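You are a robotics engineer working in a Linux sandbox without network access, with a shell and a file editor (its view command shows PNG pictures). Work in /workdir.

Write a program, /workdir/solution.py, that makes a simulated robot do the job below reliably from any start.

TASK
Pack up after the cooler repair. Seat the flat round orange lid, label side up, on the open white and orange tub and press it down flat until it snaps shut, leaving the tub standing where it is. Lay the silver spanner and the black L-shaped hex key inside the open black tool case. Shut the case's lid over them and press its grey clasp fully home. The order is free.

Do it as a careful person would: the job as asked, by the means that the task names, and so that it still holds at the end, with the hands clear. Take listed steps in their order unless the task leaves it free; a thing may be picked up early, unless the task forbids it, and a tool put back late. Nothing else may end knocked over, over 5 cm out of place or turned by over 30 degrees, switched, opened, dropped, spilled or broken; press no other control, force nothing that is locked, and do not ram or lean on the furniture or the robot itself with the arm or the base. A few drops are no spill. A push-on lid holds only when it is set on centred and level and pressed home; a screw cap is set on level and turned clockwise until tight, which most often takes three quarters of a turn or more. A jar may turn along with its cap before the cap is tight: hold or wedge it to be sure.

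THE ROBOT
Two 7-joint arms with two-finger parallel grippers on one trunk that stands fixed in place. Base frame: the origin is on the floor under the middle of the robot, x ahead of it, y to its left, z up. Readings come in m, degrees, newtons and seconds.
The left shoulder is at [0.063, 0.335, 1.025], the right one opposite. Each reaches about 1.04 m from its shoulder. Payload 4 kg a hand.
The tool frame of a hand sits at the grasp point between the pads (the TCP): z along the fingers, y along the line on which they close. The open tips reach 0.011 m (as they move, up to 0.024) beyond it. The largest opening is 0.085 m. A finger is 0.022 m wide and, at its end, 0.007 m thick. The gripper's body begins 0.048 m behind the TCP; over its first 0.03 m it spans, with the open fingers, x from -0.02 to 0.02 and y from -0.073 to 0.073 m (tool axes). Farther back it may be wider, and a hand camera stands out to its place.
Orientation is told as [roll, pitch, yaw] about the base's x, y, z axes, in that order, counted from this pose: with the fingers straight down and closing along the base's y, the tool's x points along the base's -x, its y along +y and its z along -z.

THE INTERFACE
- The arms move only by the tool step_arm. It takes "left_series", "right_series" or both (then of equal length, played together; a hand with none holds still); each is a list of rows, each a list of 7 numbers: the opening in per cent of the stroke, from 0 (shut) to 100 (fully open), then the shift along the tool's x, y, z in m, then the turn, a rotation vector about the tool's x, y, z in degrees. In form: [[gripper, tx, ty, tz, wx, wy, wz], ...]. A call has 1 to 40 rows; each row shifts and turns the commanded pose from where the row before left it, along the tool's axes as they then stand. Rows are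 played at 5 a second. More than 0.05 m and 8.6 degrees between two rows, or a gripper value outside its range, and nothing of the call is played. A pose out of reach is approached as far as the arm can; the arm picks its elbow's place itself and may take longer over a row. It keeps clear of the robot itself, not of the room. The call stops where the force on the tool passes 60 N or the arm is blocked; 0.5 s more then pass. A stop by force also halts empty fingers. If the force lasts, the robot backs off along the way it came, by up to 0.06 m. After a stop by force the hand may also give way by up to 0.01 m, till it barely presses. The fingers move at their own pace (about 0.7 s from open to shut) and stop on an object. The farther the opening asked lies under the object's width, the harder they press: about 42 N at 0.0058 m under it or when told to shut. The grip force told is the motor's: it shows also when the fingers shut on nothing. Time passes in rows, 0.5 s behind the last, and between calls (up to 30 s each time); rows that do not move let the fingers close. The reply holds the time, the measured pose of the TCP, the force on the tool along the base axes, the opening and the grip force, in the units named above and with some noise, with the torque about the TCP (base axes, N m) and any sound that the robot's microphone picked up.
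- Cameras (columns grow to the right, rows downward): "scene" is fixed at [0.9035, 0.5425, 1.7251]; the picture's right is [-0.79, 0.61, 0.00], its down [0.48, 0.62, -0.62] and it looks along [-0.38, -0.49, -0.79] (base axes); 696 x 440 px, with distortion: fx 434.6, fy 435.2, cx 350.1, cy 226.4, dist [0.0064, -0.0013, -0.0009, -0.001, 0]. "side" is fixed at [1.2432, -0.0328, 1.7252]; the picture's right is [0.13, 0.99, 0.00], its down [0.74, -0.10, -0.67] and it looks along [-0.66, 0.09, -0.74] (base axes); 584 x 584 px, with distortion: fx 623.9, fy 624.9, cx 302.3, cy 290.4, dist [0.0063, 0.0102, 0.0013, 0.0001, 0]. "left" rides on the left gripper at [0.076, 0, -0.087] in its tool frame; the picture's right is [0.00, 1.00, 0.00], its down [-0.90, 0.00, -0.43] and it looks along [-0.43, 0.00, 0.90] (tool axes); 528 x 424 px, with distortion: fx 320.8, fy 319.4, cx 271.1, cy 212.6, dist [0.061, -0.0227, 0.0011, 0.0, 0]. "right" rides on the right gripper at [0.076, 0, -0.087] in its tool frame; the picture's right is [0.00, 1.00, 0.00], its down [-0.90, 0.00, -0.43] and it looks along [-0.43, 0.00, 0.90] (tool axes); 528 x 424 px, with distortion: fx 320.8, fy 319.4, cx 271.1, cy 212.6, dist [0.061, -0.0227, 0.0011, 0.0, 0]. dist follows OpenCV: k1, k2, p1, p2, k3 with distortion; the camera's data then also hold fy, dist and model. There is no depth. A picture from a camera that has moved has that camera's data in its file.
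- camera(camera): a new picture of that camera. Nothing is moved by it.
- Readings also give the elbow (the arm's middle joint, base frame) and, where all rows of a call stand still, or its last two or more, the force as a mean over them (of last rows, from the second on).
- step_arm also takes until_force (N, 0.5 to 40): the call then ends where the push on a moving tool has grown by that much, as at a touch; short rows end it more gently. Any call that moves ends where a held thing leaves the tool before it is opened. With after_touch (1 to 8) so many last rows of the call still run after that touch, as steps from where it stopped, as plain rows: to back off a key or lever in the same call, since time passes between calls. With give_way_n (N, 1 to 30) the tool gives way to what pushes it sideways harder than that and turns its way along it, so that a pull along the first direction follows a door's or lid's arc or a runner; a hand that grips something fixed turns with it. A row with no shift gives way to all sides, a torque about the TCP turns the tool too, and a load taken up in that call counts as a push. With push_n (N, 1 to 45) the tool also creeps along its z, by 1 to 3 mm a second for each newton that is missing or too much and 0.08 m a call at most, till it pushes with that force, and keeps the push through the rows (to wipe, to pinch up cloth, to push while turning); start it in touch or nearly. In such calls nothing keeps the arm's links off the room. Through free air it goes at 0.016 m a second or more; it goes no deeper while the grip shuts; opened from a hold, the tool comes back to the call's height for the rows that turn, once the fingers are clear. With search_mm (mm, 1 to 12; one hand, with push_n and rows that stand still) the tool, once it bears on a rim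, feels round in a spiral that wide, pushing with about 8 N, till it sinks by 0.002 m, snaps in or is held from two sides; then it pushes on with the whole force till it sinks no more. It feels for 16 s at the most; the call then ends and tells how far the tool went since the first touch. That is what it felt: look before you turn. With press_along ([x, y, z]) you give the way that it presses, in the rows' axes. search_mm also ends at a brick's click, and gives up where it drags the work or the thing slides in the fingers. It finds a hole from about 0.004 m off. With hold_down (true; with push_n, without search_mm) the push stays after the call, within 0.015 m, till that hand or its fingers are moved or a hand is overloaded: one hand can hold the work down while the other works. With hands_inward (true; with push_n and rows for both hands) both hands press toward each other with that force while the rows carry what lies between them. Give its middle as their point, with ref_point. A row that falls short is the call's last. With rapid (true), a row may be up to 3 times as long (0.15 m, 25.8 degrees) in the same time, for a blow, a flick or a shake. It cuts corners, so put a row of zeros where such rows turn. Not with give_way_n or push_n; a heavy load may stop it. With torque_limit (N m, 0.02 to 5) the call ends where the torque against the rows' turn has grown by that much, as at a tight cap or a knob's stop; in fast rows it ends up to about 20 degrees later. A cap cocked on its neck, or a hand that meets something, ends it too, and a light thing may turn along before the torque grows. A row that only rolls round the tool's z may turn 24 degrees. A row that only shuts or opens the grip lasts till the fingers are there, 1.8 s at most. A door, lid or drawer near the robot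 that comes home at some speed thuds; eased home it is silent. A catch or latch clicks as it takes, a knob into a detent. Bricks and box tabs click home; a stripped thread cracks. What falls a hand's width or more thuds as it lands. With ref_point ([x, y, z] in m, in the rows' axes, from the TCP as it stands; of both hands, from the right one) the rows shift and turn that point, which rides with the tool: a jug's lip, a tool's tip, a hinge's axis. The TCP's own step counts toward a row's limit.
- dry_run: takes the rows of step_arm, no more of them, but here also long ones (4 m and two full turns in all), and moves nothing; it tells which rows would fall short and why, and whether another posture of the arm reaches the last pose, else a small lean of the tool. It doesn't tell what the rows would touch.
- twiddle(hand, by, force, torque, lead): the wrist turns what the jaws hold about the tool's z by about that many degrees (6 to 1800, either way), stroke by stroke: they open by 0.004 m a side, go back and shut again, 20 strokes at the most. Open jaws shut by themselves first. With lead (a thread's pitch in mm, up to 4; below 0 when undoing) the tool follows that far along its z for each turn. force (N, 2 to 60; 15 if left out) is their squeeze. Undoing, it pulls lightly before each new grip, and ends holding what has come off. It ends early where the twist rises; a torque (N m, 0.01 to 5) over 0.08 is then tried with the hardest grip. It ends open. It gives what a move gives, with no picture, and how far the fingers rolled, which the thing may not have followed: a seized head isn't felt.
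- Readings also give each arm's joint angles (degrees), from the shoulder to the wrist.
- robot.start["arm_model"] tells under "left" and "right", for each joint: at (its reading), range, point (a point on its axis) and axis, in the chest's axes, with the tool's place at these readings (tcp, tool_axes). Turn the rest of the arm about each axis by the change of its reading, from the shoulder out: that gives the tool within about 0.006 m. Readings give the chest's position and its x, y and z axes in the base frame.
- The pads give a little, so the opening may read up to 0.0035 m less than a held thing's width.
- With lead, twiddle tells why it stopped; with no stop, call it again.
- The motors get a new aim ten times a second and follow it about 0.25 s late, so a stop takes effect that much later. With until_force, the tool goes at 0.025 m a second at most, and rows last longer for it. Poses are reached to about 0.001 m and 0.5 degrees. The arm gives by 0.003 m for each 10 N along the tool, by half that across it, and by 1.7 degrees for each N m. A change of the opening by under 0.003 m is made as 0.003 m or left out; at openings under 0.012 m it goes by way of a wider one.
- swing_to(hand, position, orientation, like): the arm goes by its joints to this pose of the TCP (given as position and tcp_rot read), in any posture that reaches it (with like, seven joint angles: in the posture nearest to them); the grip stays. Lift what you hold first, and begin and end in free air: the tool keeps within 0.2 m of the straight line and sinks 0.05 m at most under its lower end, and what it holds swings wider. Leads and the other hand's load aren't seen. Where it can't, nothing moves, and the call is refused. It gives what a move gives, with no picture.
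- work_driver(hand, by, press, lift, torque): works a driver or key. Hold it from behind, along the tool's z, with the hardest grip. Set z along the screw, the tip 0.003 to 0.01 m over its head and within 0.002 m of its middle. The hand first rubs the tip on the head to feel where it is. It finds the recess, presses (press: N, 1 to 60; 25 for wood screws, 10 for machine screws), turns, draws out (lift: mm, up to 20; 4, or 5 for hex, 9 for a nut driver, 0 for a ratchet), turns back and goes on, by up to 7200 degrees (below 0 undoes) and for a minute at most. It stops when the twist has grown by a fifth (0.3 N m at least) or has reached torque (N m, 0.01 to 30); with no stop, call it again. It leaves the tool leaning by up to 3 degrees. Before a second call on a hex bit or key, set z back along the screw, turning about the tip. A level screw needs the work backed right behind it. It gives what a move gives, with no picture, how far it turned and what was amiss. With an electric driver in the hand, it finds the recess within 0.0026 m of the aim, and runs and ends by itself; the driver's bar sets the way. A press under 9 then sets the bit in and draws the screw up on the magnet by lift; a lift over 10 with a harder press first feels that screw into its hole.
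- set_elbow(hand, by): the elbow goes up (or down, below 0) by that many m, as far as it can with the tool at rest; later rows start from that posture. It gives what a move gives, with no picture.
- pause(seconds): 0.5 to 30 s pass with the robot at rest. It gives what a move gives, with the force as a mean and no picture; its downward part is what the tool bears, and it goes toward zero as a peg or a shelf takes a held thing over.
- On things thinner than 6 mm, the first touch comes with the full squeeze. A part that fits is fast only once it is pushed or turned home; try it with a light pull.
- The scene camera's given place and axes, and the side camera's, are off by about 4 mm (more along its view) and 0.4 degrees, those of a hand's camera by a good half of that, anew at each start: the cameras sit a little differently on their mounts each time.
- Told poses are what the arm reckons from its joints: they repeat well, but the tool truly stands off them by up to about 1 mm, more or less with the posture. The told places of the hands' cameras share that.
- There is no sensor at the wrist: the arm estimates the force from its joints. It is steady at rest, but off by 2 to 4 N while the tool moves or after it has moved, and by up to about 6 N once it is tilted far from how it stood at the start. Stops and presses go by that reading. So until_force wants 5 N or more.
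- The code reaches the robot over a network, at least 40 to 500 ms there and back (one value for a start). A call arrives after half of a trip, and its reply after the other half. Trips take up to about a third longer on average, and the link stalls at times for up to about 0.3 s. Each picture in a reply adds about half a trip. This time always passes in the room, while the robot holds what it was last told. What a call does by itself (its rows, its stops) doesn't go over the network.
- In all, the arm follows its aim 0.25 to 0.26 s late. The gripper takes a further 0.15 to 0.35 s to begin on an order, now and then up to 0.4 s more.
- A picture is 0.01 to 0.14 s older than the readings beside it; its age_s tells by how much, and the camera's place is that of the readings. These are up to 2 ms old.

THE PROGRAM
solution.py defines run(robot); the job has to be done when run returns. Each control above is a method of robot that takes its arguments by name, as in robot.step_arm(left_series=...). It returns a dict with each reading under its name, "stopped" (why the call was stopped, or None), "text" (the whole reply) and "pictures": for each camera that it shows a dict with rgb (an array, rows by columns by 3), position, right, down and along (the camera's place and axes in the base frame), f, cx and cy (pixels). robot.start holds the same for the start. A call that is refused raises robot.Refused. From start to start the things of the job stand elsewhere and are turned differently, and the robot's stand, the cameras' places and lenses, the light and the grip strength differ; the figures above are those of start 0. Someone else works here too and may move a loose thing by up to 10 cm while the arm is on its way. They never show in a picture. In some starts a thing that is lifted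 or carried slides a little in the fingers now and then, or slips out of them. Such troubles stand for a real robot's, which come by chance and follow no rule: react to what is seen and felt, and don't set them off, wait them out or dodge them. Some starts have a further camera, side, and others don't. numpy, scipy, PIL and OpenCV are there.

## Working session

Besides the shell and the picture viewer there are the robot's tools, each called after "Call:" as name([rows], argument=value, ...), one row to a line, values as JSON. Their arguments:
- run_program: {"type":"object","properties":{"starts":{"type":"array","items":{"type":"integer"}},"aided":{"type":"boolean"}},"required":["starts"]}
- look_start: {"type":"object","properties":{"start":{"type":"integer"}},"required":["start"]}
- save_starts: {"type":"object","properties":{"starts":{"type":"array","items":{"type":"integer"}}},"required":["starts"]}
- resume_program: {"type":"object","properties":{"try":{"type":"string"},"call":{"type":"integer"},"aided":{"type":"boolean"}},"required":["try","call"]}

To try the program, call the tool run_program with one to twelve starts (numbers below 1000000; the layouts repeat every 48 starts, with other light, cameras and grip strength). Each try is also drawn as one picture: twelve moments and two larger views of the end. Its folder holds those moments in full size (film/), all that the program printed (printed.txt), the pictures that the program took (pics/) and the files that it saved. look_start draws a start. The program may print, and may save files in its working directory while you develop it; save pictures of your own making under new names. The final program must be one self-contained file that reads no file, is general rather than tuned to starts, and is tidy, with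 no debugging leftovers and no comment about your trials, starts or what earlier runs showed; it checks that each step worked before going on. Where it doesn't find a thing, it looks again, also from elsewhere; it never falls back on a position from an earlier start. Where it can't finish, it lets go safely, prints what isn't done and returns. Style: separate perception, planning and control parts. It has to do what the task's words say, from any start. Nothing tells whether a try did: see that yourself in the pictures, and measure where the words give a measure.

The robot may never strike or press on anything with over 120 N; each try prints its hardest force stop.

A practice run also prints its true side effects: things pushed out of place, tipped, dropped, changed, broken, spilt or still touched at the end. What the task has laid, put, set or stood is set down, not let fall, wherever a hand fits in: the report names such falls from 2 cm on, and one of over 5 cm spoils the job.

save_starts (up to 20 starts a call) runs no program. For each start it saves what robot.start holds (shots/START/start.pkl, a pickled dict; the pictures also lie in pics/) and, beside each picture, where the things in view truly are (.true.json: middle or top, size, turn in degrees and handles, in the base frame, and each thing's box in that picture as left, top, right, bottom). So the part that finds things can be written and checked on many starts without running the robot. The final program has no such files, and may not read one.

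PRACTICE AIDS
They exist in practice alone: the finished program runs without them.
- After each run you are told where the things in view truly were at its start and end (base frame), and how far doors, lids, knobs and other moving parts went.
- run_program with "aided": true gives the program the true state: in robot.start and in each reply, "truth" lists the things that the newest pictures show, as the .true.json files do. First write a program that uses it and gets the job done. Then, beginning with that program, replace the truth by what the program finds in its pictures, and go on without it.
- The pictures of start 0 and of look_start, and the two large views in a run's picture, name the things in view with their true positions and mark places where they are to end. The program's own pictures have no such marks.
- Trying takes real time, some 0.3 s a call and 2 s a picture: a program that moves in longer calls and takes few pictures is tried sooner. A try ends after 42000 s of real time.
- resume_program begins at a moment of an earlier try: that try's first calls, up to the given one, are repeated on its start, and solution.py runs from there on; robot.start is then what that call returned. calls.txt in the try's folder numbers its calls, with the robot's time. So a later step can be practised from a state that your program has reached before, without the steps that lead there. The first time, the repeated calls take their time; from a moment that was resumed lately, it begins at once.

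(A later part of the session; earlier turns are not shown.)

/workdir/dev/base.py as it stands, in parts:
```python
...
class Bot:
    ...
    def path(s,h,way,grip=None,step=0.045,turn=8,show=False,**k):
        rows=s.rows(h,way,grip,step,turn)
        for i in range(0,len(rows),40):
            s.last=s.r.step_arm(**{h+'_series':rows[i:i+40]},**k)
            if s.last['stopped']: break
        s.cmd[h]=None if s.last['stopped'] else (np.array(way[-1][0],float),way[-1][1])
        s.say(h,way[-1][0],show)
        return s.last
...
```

Call:
run_program(starts=[113,114,115,116,118,119,120,121,122,123,158,159])

```text
start 113: the program ran to its end; ended at 415 s after 205 calls; force stops 0; side effects: none; picture: runs/058_start113/film.png
truly, at the start (base frame, m): hand cleaner tub middle [0.5, 0.482, 0.925], turned 17.0 degrees; spanner middle [0.717, -0.372, 0.883], turned -147.0 degrees; tool case top [0.539, 0.077, 0.884], turned 14.0 degrees; hex key middle [0.467, -0.416, 0.882], turned 73.0 degrees; tool case lid middle [0.436, 0.052, 1.01], turned to 92.1 degrees (shut 0.0, open 105.0); tool case clasp middle [0.653, 0.105, 0.889], turned to 75.0 degrees (shut 0.0, open 75.0); lid middle [0.52, 0.32, 0.885], turned -90.0 degrees; tool case middle [0.546, 0.06, 0.893], turned 14.0 degrees
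truly, at the end (base frame, m): hand cleaner tub middle [0.5, 0.482, 0.925], turned 17.0 degrees; spanner middle [0.547, 0.063, 0.887], turned -116.0 degrees; tool case top [0.541, 0.078, 0.884], turned 13.0 degrees; hex key middle [0.577, 0.022, 0.886], turned 42.0 degrees; tool case lid middle [0.541, 0.079, 0.91], turned to -0.0 degrees (shut 0.0, open 105.0); tool case clasp middle [0.648, 0.104, 0.905], turned to 0.0 degrees (shut 0.0, open 75.0); lid middle [0.5, 0.482, 0.968], turned -78.0 degrees
truly, parts that move: tool case lid turns from 0 (shut) to 105 (open) degrees: 92.1 at the start, -0 to 105 on the way, -0 at the end; tool case clasp turns from 0 (shut) to 75 (open) degrees: 75 at the start, -0 to 75 on the way, 0 at the end; cooler latch turns from 0 (shut) to 90 (open) degrees: -0 at the start, -0 to -0 on the way, -0 at the end; cooler lid turns from 0 (shut) to 100 (open) degrees: -0 at the start, -0 to -0 on the way, -0 at the end; plain end carrying handle turns from 0 (shut) to 168 (open) degrees: -0 at the start, -0 to -0 on the way, -0 at the end
done

start 114: the program ran to its end; ended at 387 s after 209 calls; force stops 0; side effects: none; picture: runs/058_start114/film.png
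truly, at the start (base frame, m): hand cleaner tub middle [0.617, 0.458, 0.925], turned 171.0 degrees; spanner middle [0.746, -0.582, 0.883], turned -144.0 degrees; tool case top [0.665, -0.162, 0.884], turned -169.0 degrees; hex key middle [0.54, -0.596, 0.882], turned 123.0 degrees; tool case lid middle [0.769, -0.141, 1.01], turned to 92.1 degrees (shut 0.0, open 105.0); tool case clasp middle [0.55, -0.185, 0.889], turned to 75.0 degrees (shut 0.0, open 75.0); lid middle [0.52, 0.22, 0.885], turned -90.0 degrees
truly, at the end (base frame, m): hand cleaner tub middle [0.617, 0.458, 0.925], turned 171.0 degrees; spanner middle [0.678, -0.181, 0.887], turned -114.0 degrees; tool case top [0.675, -0.164, 0.884], turned -169.0 degrees; hex key middle [0.625, -0.141, 0.886], turned 78.0 degrees; tool case lid middle [0.674, -0.164, 0.91], turned to -0.0 degrees (shut 0.0, open 105.0); tool case clasp middle [0.567, -0.185, 0.905], turned to 0.0 degrees (shut 0.0, open 75.0); lid middle [0.617, 0.458, 0.968], turned -78.0 degrees
truly, parts that move: tool case lid turns from 0 (shut) to 105 (open) degrees: 92.1 at the start, -0 to 96.8 on the way, -0 at the end; tool case clasp turns from 0 (shut) to 75 (open) degrees: 75 at the start, -0 to 75 on the way, 0 at the end; cooler latch turns from 0 (shut) to 90 (open) degrees: -0 at the start, -0 to -0 on the way, -0 at the end; cooler lid turns from 0 (shut) to 100 (open) degrees: -0 at the start, -0 to -0 on the way, -0 at the end; drain end carrying handle turns from 0 (shut) to 168 (open) degrees: -0 at the start, -0 to -0 on the way, -0 at the end; plain end carrying handle turns from 0 (shut) to 168 (open) degrees: -0 at the start, -0 to -0 on the way, -0 at the end
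done

start 115: the program ran to its end; ended at 453 s after 226 calls; force stops 0; side effects: none; picture: runs/058_start115/film.png
truly, at the start (base frame, m): hand cleaner tub middle [0.723, 0.349, 0.925], turned -86.0 degrees; spanner middle [0.664, -0.383, 0.883], turned 29.0 degrees; tool case top [0.555, 0.047, 0.884], turned 141.0 degrees; hex key middle [0.783, -0.32, 0.882], turned 86.0 degrees; tool case lid middle [0.638, -0.02, 1.01], turned to 92.1 degrees (shut 0.0, open 105.0); tool case clasp middle [0.463, 0.121, 0.889], turned to 75.0 degrees (shut 0.0, open 75.0); tool case middle [0.564, 0.063, 0.893], turned 141.0 degrees
truly, at the end (base frame, m): hand cleaner tub middle [0.723, 0.349, 0.925], turned -87.0 degrees; spanner middle [0.566, 0.065, 0.887], turned 15.0 degrees; tool case top [0.56, 0.049, 0.884], turned 141.0 degrees; hex key middle [0.565, 0.003, 0.886], turned -166.0 degrees; tool case lid middle [0.56, 0.049, 0.91], turned to -0.0 degrees (shut 0.0, open 105.0); tool case clasp middle [0.475, 0.117, 0.905], turned to 0.0 degrees (shut 0.0, open 75.0)
truly, parts that move: tool case lid turns from 0 (shut) to 105 (open) degrees: 92.1 at the start, -0 to 105 on the way, -0 at the end; tool case clasp turns from 0 (shut) to 75 (open) degrees: 75 at the start, -0 to 75 on the way, 0 at the end; cooler latch turns from 0 (shut) to 90 (open) degrees: -0 at the start, -0 to -0 on the way, -0 at the end; cooler lid turns from 0 (shut) to 100 (open) degrees: -0 at the start, -0 to -0 on the way, -0 at the end; plain end carrying handle turns from 0 (shut) to 168 (open) degrees: -0 at the start, -0 to -0 on the way, -0 at the end
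done

start 116: the program ran to its end; ended at 337 s after 208 calls; force stops 0; side effects: none; picture: runs/058_start116/film.png
truly, at the start (base frame, m): hand cleaner tub middle [0.553, 0.412, 0.925], turned -2.0 degrees; spanner middle [0.65, -0.335, 0.883], turned -107.0 degrees; tool case top [0.562, -0.04, 0.884], turned -20.0 degrees; hex key middle [0.568, -0.586, 0.882], turned 150.0 degrees; tool case lid middle [0.44, 0.003, 1.006], turned to 105.0 degrees (shut 0.0, open 105.0); tool case clasp middle [0.673, -0.08, 0.889], turned to 75.0 degrees (shut 0.0, open 75.0); lid middle [0.52, 0.22, 0.885], turned -90.0 degrees; tool case middle [0.559, -0.058, 0.893], turned -20.0 degrees
truly, at the end (base frame, m): hand cleaner tub middle [0.554, 0.413, 0.925], turned -2.0 degrees; spanner middle [0.592, -0.03, 0.887], turned -105.0 degrees; tool case top [0.561, -0.041, 0.884], turned -21.0 degrees; hex key middle [0.515, -0.003, 0.886], turned 86.0 degrees; tool case lid middle [0.561, -0.041, 0.91], turned to -0.0 degrees (shut 0.0, open 105.0); tool case clasp middle [0.664, -0.079, 0.905], turned to 0.0 degrees (shut 0.0, open 75.0); lid middle [0.554, 0.413, 0.968], turned -83.0 degrees
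truly, parts that move: tool case lid turns from 0 (shut) to 105 (open) degrees: 105 at the start, -0 to 105 on the way, -0 at the end; tool case clasp turns from 0 (shut) to 75 (open) degrees: 75 at the start, -0 to 75 on the way, 0 at the end; cooler latch turns from 0 (shut) to 90 (open) degrees: -0 at the start, -0 to -0 on the way, -0 at the end; plain end carrying handle turns from 0 (shut) to 168 (open) degrees: -0 at the start, -0 to -0 on the way, -0 at the end; cooler lid turns from 0 (shut) to 100 (open) degrees: -0 at the start, -0 to -0 on the way, -0 at the end
done

start 118: the program ran to its end; ended at 408 s after 201 calls; force stops 0; side effects: none; picture: runs/058_start118/film.png
truly, at the start (base frame, m): hand cleaner tub middle [0.654, 0.367, 0.925], turned 105.0 degrees; spanner middle [0.645, -0.507, 0.883], turned -168.0 degrees; tool case top [0.657, -0.082, 0.884], turned 70.0 degrees; hex key middle [0.661, -0.281, 0.882], turned -155.0 degrees; tool case lid middle [0.621, -0.182, 1.01], turned to 92.1 degrees (shut 0.0, open 105.0); tool case clasp middle [0.696, 0.029, 0.889], turned to 75.0 degrees (shut 0.0, open 75.0)
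truly, at the end (base frame, m): hand cleaner tub middle [0.654, 0.367, 0.925], turned 105.0 degrees; spanner middle [0.642, -0.067, 0.887], turned -167.0 degrees; tool case top [0.657, -0.087, 0.884], turned 71.0 degrees; hex key middle [0.73, -0.101, 0.886], turned -155.0 degrees; tool case lid middle [0.657, -0.086, 0.91], turned to -0.0 degrees (shut 0.0, open 105.0); tool case clasp middle [0.693, 0.017, 0.905], turned to 0.0 degrees (shut 0.0, open 75.0); lid middle [0.654, 0.367, 0.968], turned -96.0 degrees
truly, parts that move: tool case lid turns from 0 (shut) to 105 (open) degrees: 92.1 at the start, -0 to 105 on the way, -0 at the end; tool case clasp turns from 0 (shut) to 75 (open) degrees: 75 at the start, -0 to 75 on the way, 0 at the end; cooler latch turns from 0 (shut) to 90 (open) degrees: -0 at the start, -0 to -0 on the way, -0 at the end; cooler lid turns from 0 (shut) to 100 (open) degrees: -0 at the start, -0 to -0 on the way, -0 at the end; plain end carrying handle turns from 0 (shut) to 168 (open) degrees: -0 at the start, -0 to -0 on the way, -0 at the end
done

start 119: the program ran to its end; ended at 489 s after 303 calls; force stops 0; side effects: none; picture: runs/058_start119/film.png
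truly, at the start (base frame, m): hand cleaner tub middle [0.54, 0.471, 0.925], turned 138.0 degrees; spanner middle [0.567, -0.427, 0.883], turned 47.0 degrees; tool case top [0.668, 0.059, 0.884], turned -123.0 degrees; hex key middle [0.704, -0.299, 0.882], turned -23.0 degrees; tool case lid middle [0.726, 0.148, 1.01], turned to 92.1 degrees (shut 0.0, open 105.0); tool case clasp middle [0.603, -0.039, 0.889], turned to 75.0 degrees (shut 0.0, open 75.0); lid middle [0.47, 0.32, 0.885], turned -90.0 degrees
truly, at the end (base frame, m): hand cleaner tub middle [0.542, 0.473, 0.925], turned 137.0 degrees; spanner middle [0.68, 0.036, 0.887], turned -4.0 degrees; tool case top [0.676, 0.058, 0.884], turned -124.0 degrees; hex key middle [0.648, 0.089, 0.886], turned -6.0 degrees; tool case lid middle [0.675, 0.058, 0.91], turned to -0.0 degrees (shut 0.0, open 105.0); tool case clasp middle [0.615, -0.033, 0.905], turned to 0.0 degrees (shut 0.0, open 75.0); lid middle [0.542, 0.473, 0.968], turned -77.0 degrees
truly, parts that move: tool case lid turns from 0 (shut) to 105 (open) degrees: 92.1 at the start, -0 to 105 on the way, -0 at the end; tool case clasp turns from 0 (shut) to 75 (open) degrees: 75 at the start, -0 to 75 on the way, 0 at the end; cooler latch turns from 0 (shut) to 90 (open) degrees: -0 at the start, -0 to -0 on the way, -0 at the end; cooler lid turns from 0 (shut) to 100 (open) degrees: -0 at the start, -0 to -0 on the way, -0 at the end; plain end carrying handle turns from 0 (shut) to 168 (open) degrees: -0 at the start, -0 to -0 on the way, -0 at the end
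setback: the right hand was stopped: stopped in row 7 (right hand): the held thing left the tool; the commanded pose is now the measured one
setback: the spanner is not where it was
setback: the right hand was stopped: stopped in row 7 (right hand): the held thing left the tool; the commanded pose is now the measured one
setback: the spanner is not in the fingers
setback: the right hand was stopped: stopped in row 7 (right hand): the held thing left the tool; the commanded pose is now the measured one
done

start 120: the program ran to its end; ended at 439 s after 234 calls; force stops 0; side effects: none; picture: runs/058_start120/film.png
truly, at the start (base frame, m): hand cleaner tub middle [0.672, 0.416, 0.925], turned 157.0 degrees; spanner middle [0.801, -0.303, 0.883], turned 90.0 degrees; tool case top [0.631, -0.038, 0.884], turned 153.0 degrees; hex key middle [0.569, -0.33, 0.882], turned 142.0 degrees; tool case lid middle [0.725, -0.087, 1.01], turned to 92.1 degrees (shut 0.0, open 105.0); tool case clasp middle [0.527, 0.016, 0.889], turned to 75.0 degrees (shut 0.0, open 75.0)
truly, at the end (base frame, m): hand cleaner tub middle [0.672, 0.416, 0.925], turned 157.0 degrees; spanner middle [0.607, -0.025, 0.887], turned 63.0 degrees; tool case top [0.635, -0.039, 0.884], turned 153.0 degrees; hex key middle [0.668, -0.038, 0.886], turned -113.0 degrees; tool case lid middle [0.635, -0.038, 0.91], turned to -0.0 degrees (shut 0.0, open 105.0); tool case clasp middle [0.537, 0.011, 0.905], turned to 0.0 degrees (shut 0.0, open 75.0); lid middle [0.672, 0.416, 0.968], turned -92.0 degrees
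truly, parts that move: tool case lid turns from 0 (shut) to 105 (open) degrees: 92.1 at the start, -0 to 105 on the way, -0 at the end; tool case clasp turns from 0 (shut) to 75 (open) degrees: 75 at the start, -0 to 75 on the way, 0 at the end; cooler latch turns from 0 (shut) to 90 (open) degrees: -0 at the start, -0 to -0 on the way, -0 at the end; cooler lid turns from 0 (shut) to 100 (open) degrees: -0 at the start, -0 to -0 on the way, -0 at the end; plain end carrying handle turns from 0 (shut) to 168 (open) degrees: -0 at the start, -0 to -0 on the way, -0 at the end
done

start 121: the program ran to its end; ended at 431 s after 241 calls; force stops 0; side effects: none; picture: runs/058_start121/film.png
truly, at the start (base frame, m): hand cleaner tub middle [0.603, 0.463, 0.925], turned 72.0 degrees; spanner middle [0.656, -0.245, 0.883], turned -58.0 degrees; tool case top [0.77, 0.08, 0.884], turned 73.0 degrees; hex key middle [0.658, -0.399, 0.882], turned 166.0 degrees; tool case lid middle [0.739, -0.022, 1.01], turned to 92.1 degrees (shut 0.0, open 105.0); tool case clasp middle [0.804, 0.192, 0.889], turned to 75.0 degrees (shut 0.0, open 75.0); lid middle [0.52, 0.27, 0.885], turned -90.0 degrees
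truly, at the end (base frame, m): hand cleaner tub middle [0.603, 0.463, 0.925], turned 72.0 degrees; spanner middle [0.769, 0.09, 0.887], turned 3.0 degrees; tool case top [0.773, 0.08, 0.884], turned 74.0 degrees; hex key middle [0.751, 0.088, 0.887], turned -156.0 degrees; tool case lid middle [0.773, 0.08, 0.91], turned to -0.0 degrees (shut 0.0, open 105.0); tool case clasp middle [0.804, 0.186, 0.905], turned to 0.0 degrees (shut 0.0, open 75.0); lid middle [0.603, 0.463, 0.968], turned -79.0 degrees
truly, parts that move: tool case lid turns from 0 (shut) to 105 (open) degrees: 92.1 at the start, -0 to 101.5 on the way, -0 at the end; tool case clasp turns from 0 (shut) to 75 (open) degrees: 75 at the start, -0 to 75 on the way, 0 at the end; cooler latch turns from 0 (shut) to 90 (open) degrees: -0 at the start, -0 to -0 on the way, -0 at the end; plain end carrying handle turns from 0 (shut) to 168 (open) degrees: -0 at the start, -0 to -0 on the way, 0 at the end; cooler lid turns from 0 (shut) to 100 (open) degrees: -0 at the start, -0 to -0 on the way, -0 at the end
done

start 122: the program ran to its end; ended at 386 s after 208 calls; force stops 0; side effects: none; picture: runs/058_start122/film.png
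truly, at the start (base frame, m): hand cleaner tub middle [0.879, 0.077, 0.925], turned -20.0 degrees; spanner middle [0.709, -0.494, 0.883], turned -89.0 degrees; tool case top [0.648, -0.11, 0.884], turned -89.0 degrees; hex key middle [0.586, -0.574, 0.882], turned -69.0 degrees; tool case lid middle [0.646, -0.004, 1.01], turned to 92.1 degrees (shut 0.0, open 105.0); tool case clasp middle [0.651, -0.228, 0.889], turned to 75.0 degrees (shut 0.0, open 75.0)
truly, at the end (base frame, m): hand cleaner tub middle [0.881, 0.076, 0.925], turned -20.0 degrees; spanner middle [0.653, -0.141, 0.887], turned -15.0 degrees; tool case top [0.653, -0.11, 0.884], turned -89.0 degrees; hex key middle [0.651, -0.062, 0.886], turned -23.0 degrees; tool case lid middle [0.653, -0.111, 0.91], turned to -0.0 degrees (shut 0.0, open 105.0); tool case clasp middle [0.656, -0.22, 0.905], turned to 0.0 degrees (shut 0.0, open 75.0)
truly, parts that move: tool case lid turns from 0 (shut) to 105 (open) degrees: 92.1 at the start, -0 to 105 on the way, -0 at the end; tool case clasp turns from 0 (shut) to 75 (open) degrees: 75 at the start, -0 to 75 on the way, 0 at the end; cooler latch turns from 0 (shut) to 90 (open) degrees: -0 at the start, -0 to -0 on the way, -0 at the end; cooler lid turns from 0 (shut) to 100 (open) degrees: -0 at the start, -0 to -0 on the way, -0 at the end; plain end carrying handle turns from 0 (shut) to 168 (open) degrees: -0 at the start, -0 to -0 on the way, -0 at the end
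done

start 123: the program ran to its end; ended at 349 s after 205 calls; force stops 0; side effects: none; picture: runs/058_start123/film.png
truly, at the start (base frame, m): hand cleaner tub middle [0.752, 0.16, 0.925], turned 12.0 degrees; spanner middle [0.672, -0.455, 0.883], turned -135.0 degrees; tool case top [0.522, 0.037, 0.884], turned -87.0 degrees; hex key middle [0.529, -0.427, 0.882], turned 134.0 degrees; tool case lid middle [0.516, 0.143, 1.01], turned to 92.1 degrees (shut 0.0, open 105.0); tool case clasp middle [0.529, -0.081, 0.889], turned to 75.0 degrees (shut 0.0, open 75.0)
truly, at the end (base frame, m): hand cleaner tub middle [0.753, 0.16, 0.925], turned 12.0 degrees; tool case top [0.528, 0.038, 0.884], turned -85.0 degrees; tool case lid middle [0.528, 0.037, 0.91], turned to -0.0 degrees (shut 0.0, open 105.0); tool case clasp middle [0.537, -0.072, 0.905], turned to 0.0 degrees (shut 0.0, open 75.0)
truly, parts that move: tool case lid turns from 0 (shut) to 105 (open) degrees: 92.1 at the start, -0 to 92.2 on the way, -0 at the end; tool case clasp turns from 0 (shut) to 75 (open) degrees: 75 at the start, -0 to 75 on the way, 0 at the end; cooler latch turns from 0 (shut) to 90 (open) degrees: -0 at the start, -0 to -0 on the way, -0 at the end; cooler lid turns from 0 (shut) to 100 (open) degrees: -0 at the start, -0 to -0 on the way, -0 at the end; plain end carrying handle turns from 0 (shut) to 168 (open) degrees: -0 at the start, -0 to -0 on the way, -0 at the end
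done

start 158: the program ran to its end; ended at 466 s after 258 calls; force stops 0; side effects: none; picture: runs/058_start158/film.png
truly, at the start (base frame, m): hand cleaner tub middle [0.713, 0.205, 0.925], turned -18.0 degrees; spanner middle [0.655, -0.478, 0.883], turned 143.0 degrees; tool case top [0.618, -0.071, 0.884], turned -66.0 degrees; hex key middle [0.441, -0.318, 0.882], turned 36.0 degrees; tool case lid middle [0.575, 0.026, 1.01], turned to 92.1 degrees (shut 0.0, open 105.0); tool case clasp middle [0.665, -0.179, 0.889], turned to 75.0 degrees (shut 0.0, open 75.0)
truly, at the end (base frame, m): hand cleaner tub middle [0.713, 0.205, 0.925], turned -18.0 degrees; spanner middle [0.61, -0.088, 0.887], turned 175.0 degrees; tool case top [0.618, -0.071, 0.884], turned -65.0 degrees; hex key middle [0.621, -0.032, 0.886], turned -8.0 degrees; tool case lid middle [0.619, -0.071, 0.91], turned to -0.0 degrees (shut 0.0, open 105.0); tool case clasp middle [0.664, -0.171, 0.905], turned to 0.0 degrees (shut 0.0, open 75.0)
truly, parts that move: tool case lid turns from 0 (shut) to 105 (open) degrees: 92.1 at the start, -0 to 105 on the way, -0 at the end; tool case clasp turns from 0 (shut) to 75 (open) degrees: 75 at the start, -0 to 75 on the way, 0 at the end; cooler latch turns from 0 (shut) to 90 (open) degrees: -0 at the start, -0 to -0 on the way, -0 at the end; cooler lid turns from 0 (shut) to 100 (open) degrees: -0 at the start, -0 to -0 on the way, -0 at the end; plain end carrying handle turns from 0 (shut) to 168 (open) degrees: -0 at the start, -0 to -0 on the way, -0 at the end
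setback: the spanner is not in the fingers
done

start 159: the program ran to its end; ended at 521 s after 269 calls; force stops 0; side effects: none; picture: runs/058_start159/film.png
truly, at the start (base frame, m): hand cleaner tub middle [0.614, 0.464, 0.925], turned 150.0 degrees; spanner middle [0.748, -0.229, 0.883], turned 10.0 degrees; tool case top [0.793, 0.106, 0.884], turned -36.0 degrees; hex key middle [0.516, -0.485, 0.882], turned -38.0 degrees; tool case lid middle [0.707, 0.168, 1.01], turned to 92.1 degrees (shut 0.0, open 105.0); tool case clasp middle [0.888, 0.037, 0.889], turned to 75.0 degrees (shut 0.0, open 75.0)
truly, at the end (base frame, m): hand cleaner tub middle [0.614, 0.464, 0.925], turned 150.0 degrees; spanner middle [0.801, 0.088, 0.887], turned 21.0 degrees; tool case top [0.794, 0.108, 0.884], turned -37.0 degrees; hex key middle [0.742, 0.114, 0.886], turned 21.0 degrees; tool case lid middle [0.795, 0.108, 0.91], turned to -0.0 degrees (shut 0.0, open 105.0); tool case clasp middle [0.882, 0.042, 0.905], turned to 0.0 degrees (shut 0.0, open 75.0); lid middle [0.614, 0.464, 0.968], turned -80.0 degrees
truly, parts that move: tool case lid turns from 0 (shut) to 105 (open) degrees: 92.1 at the start, -0 to 105 on the way, -0 at the end; tool case clasp turns from 0 (shut) to 75 (open) degrees: 75 at the start, -0 to 75 on the way, 0 at the end; cooler latch turns from 0 (shut) to 90 (open) degrees: -0 at the start, -0 to -0 on the way, -0 at the end; plain end carrying handle turns from 0 (shut) to 168 (open) degrees: -0 at the start, -0 to -0 on the way, -0 at the end; cooler lid turns from 0 (shut) to 100 (open) degrees: -0 at the start, -0 to -0 on the way, -0 at the end
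setback: the spanner is not in the fingers
done
```

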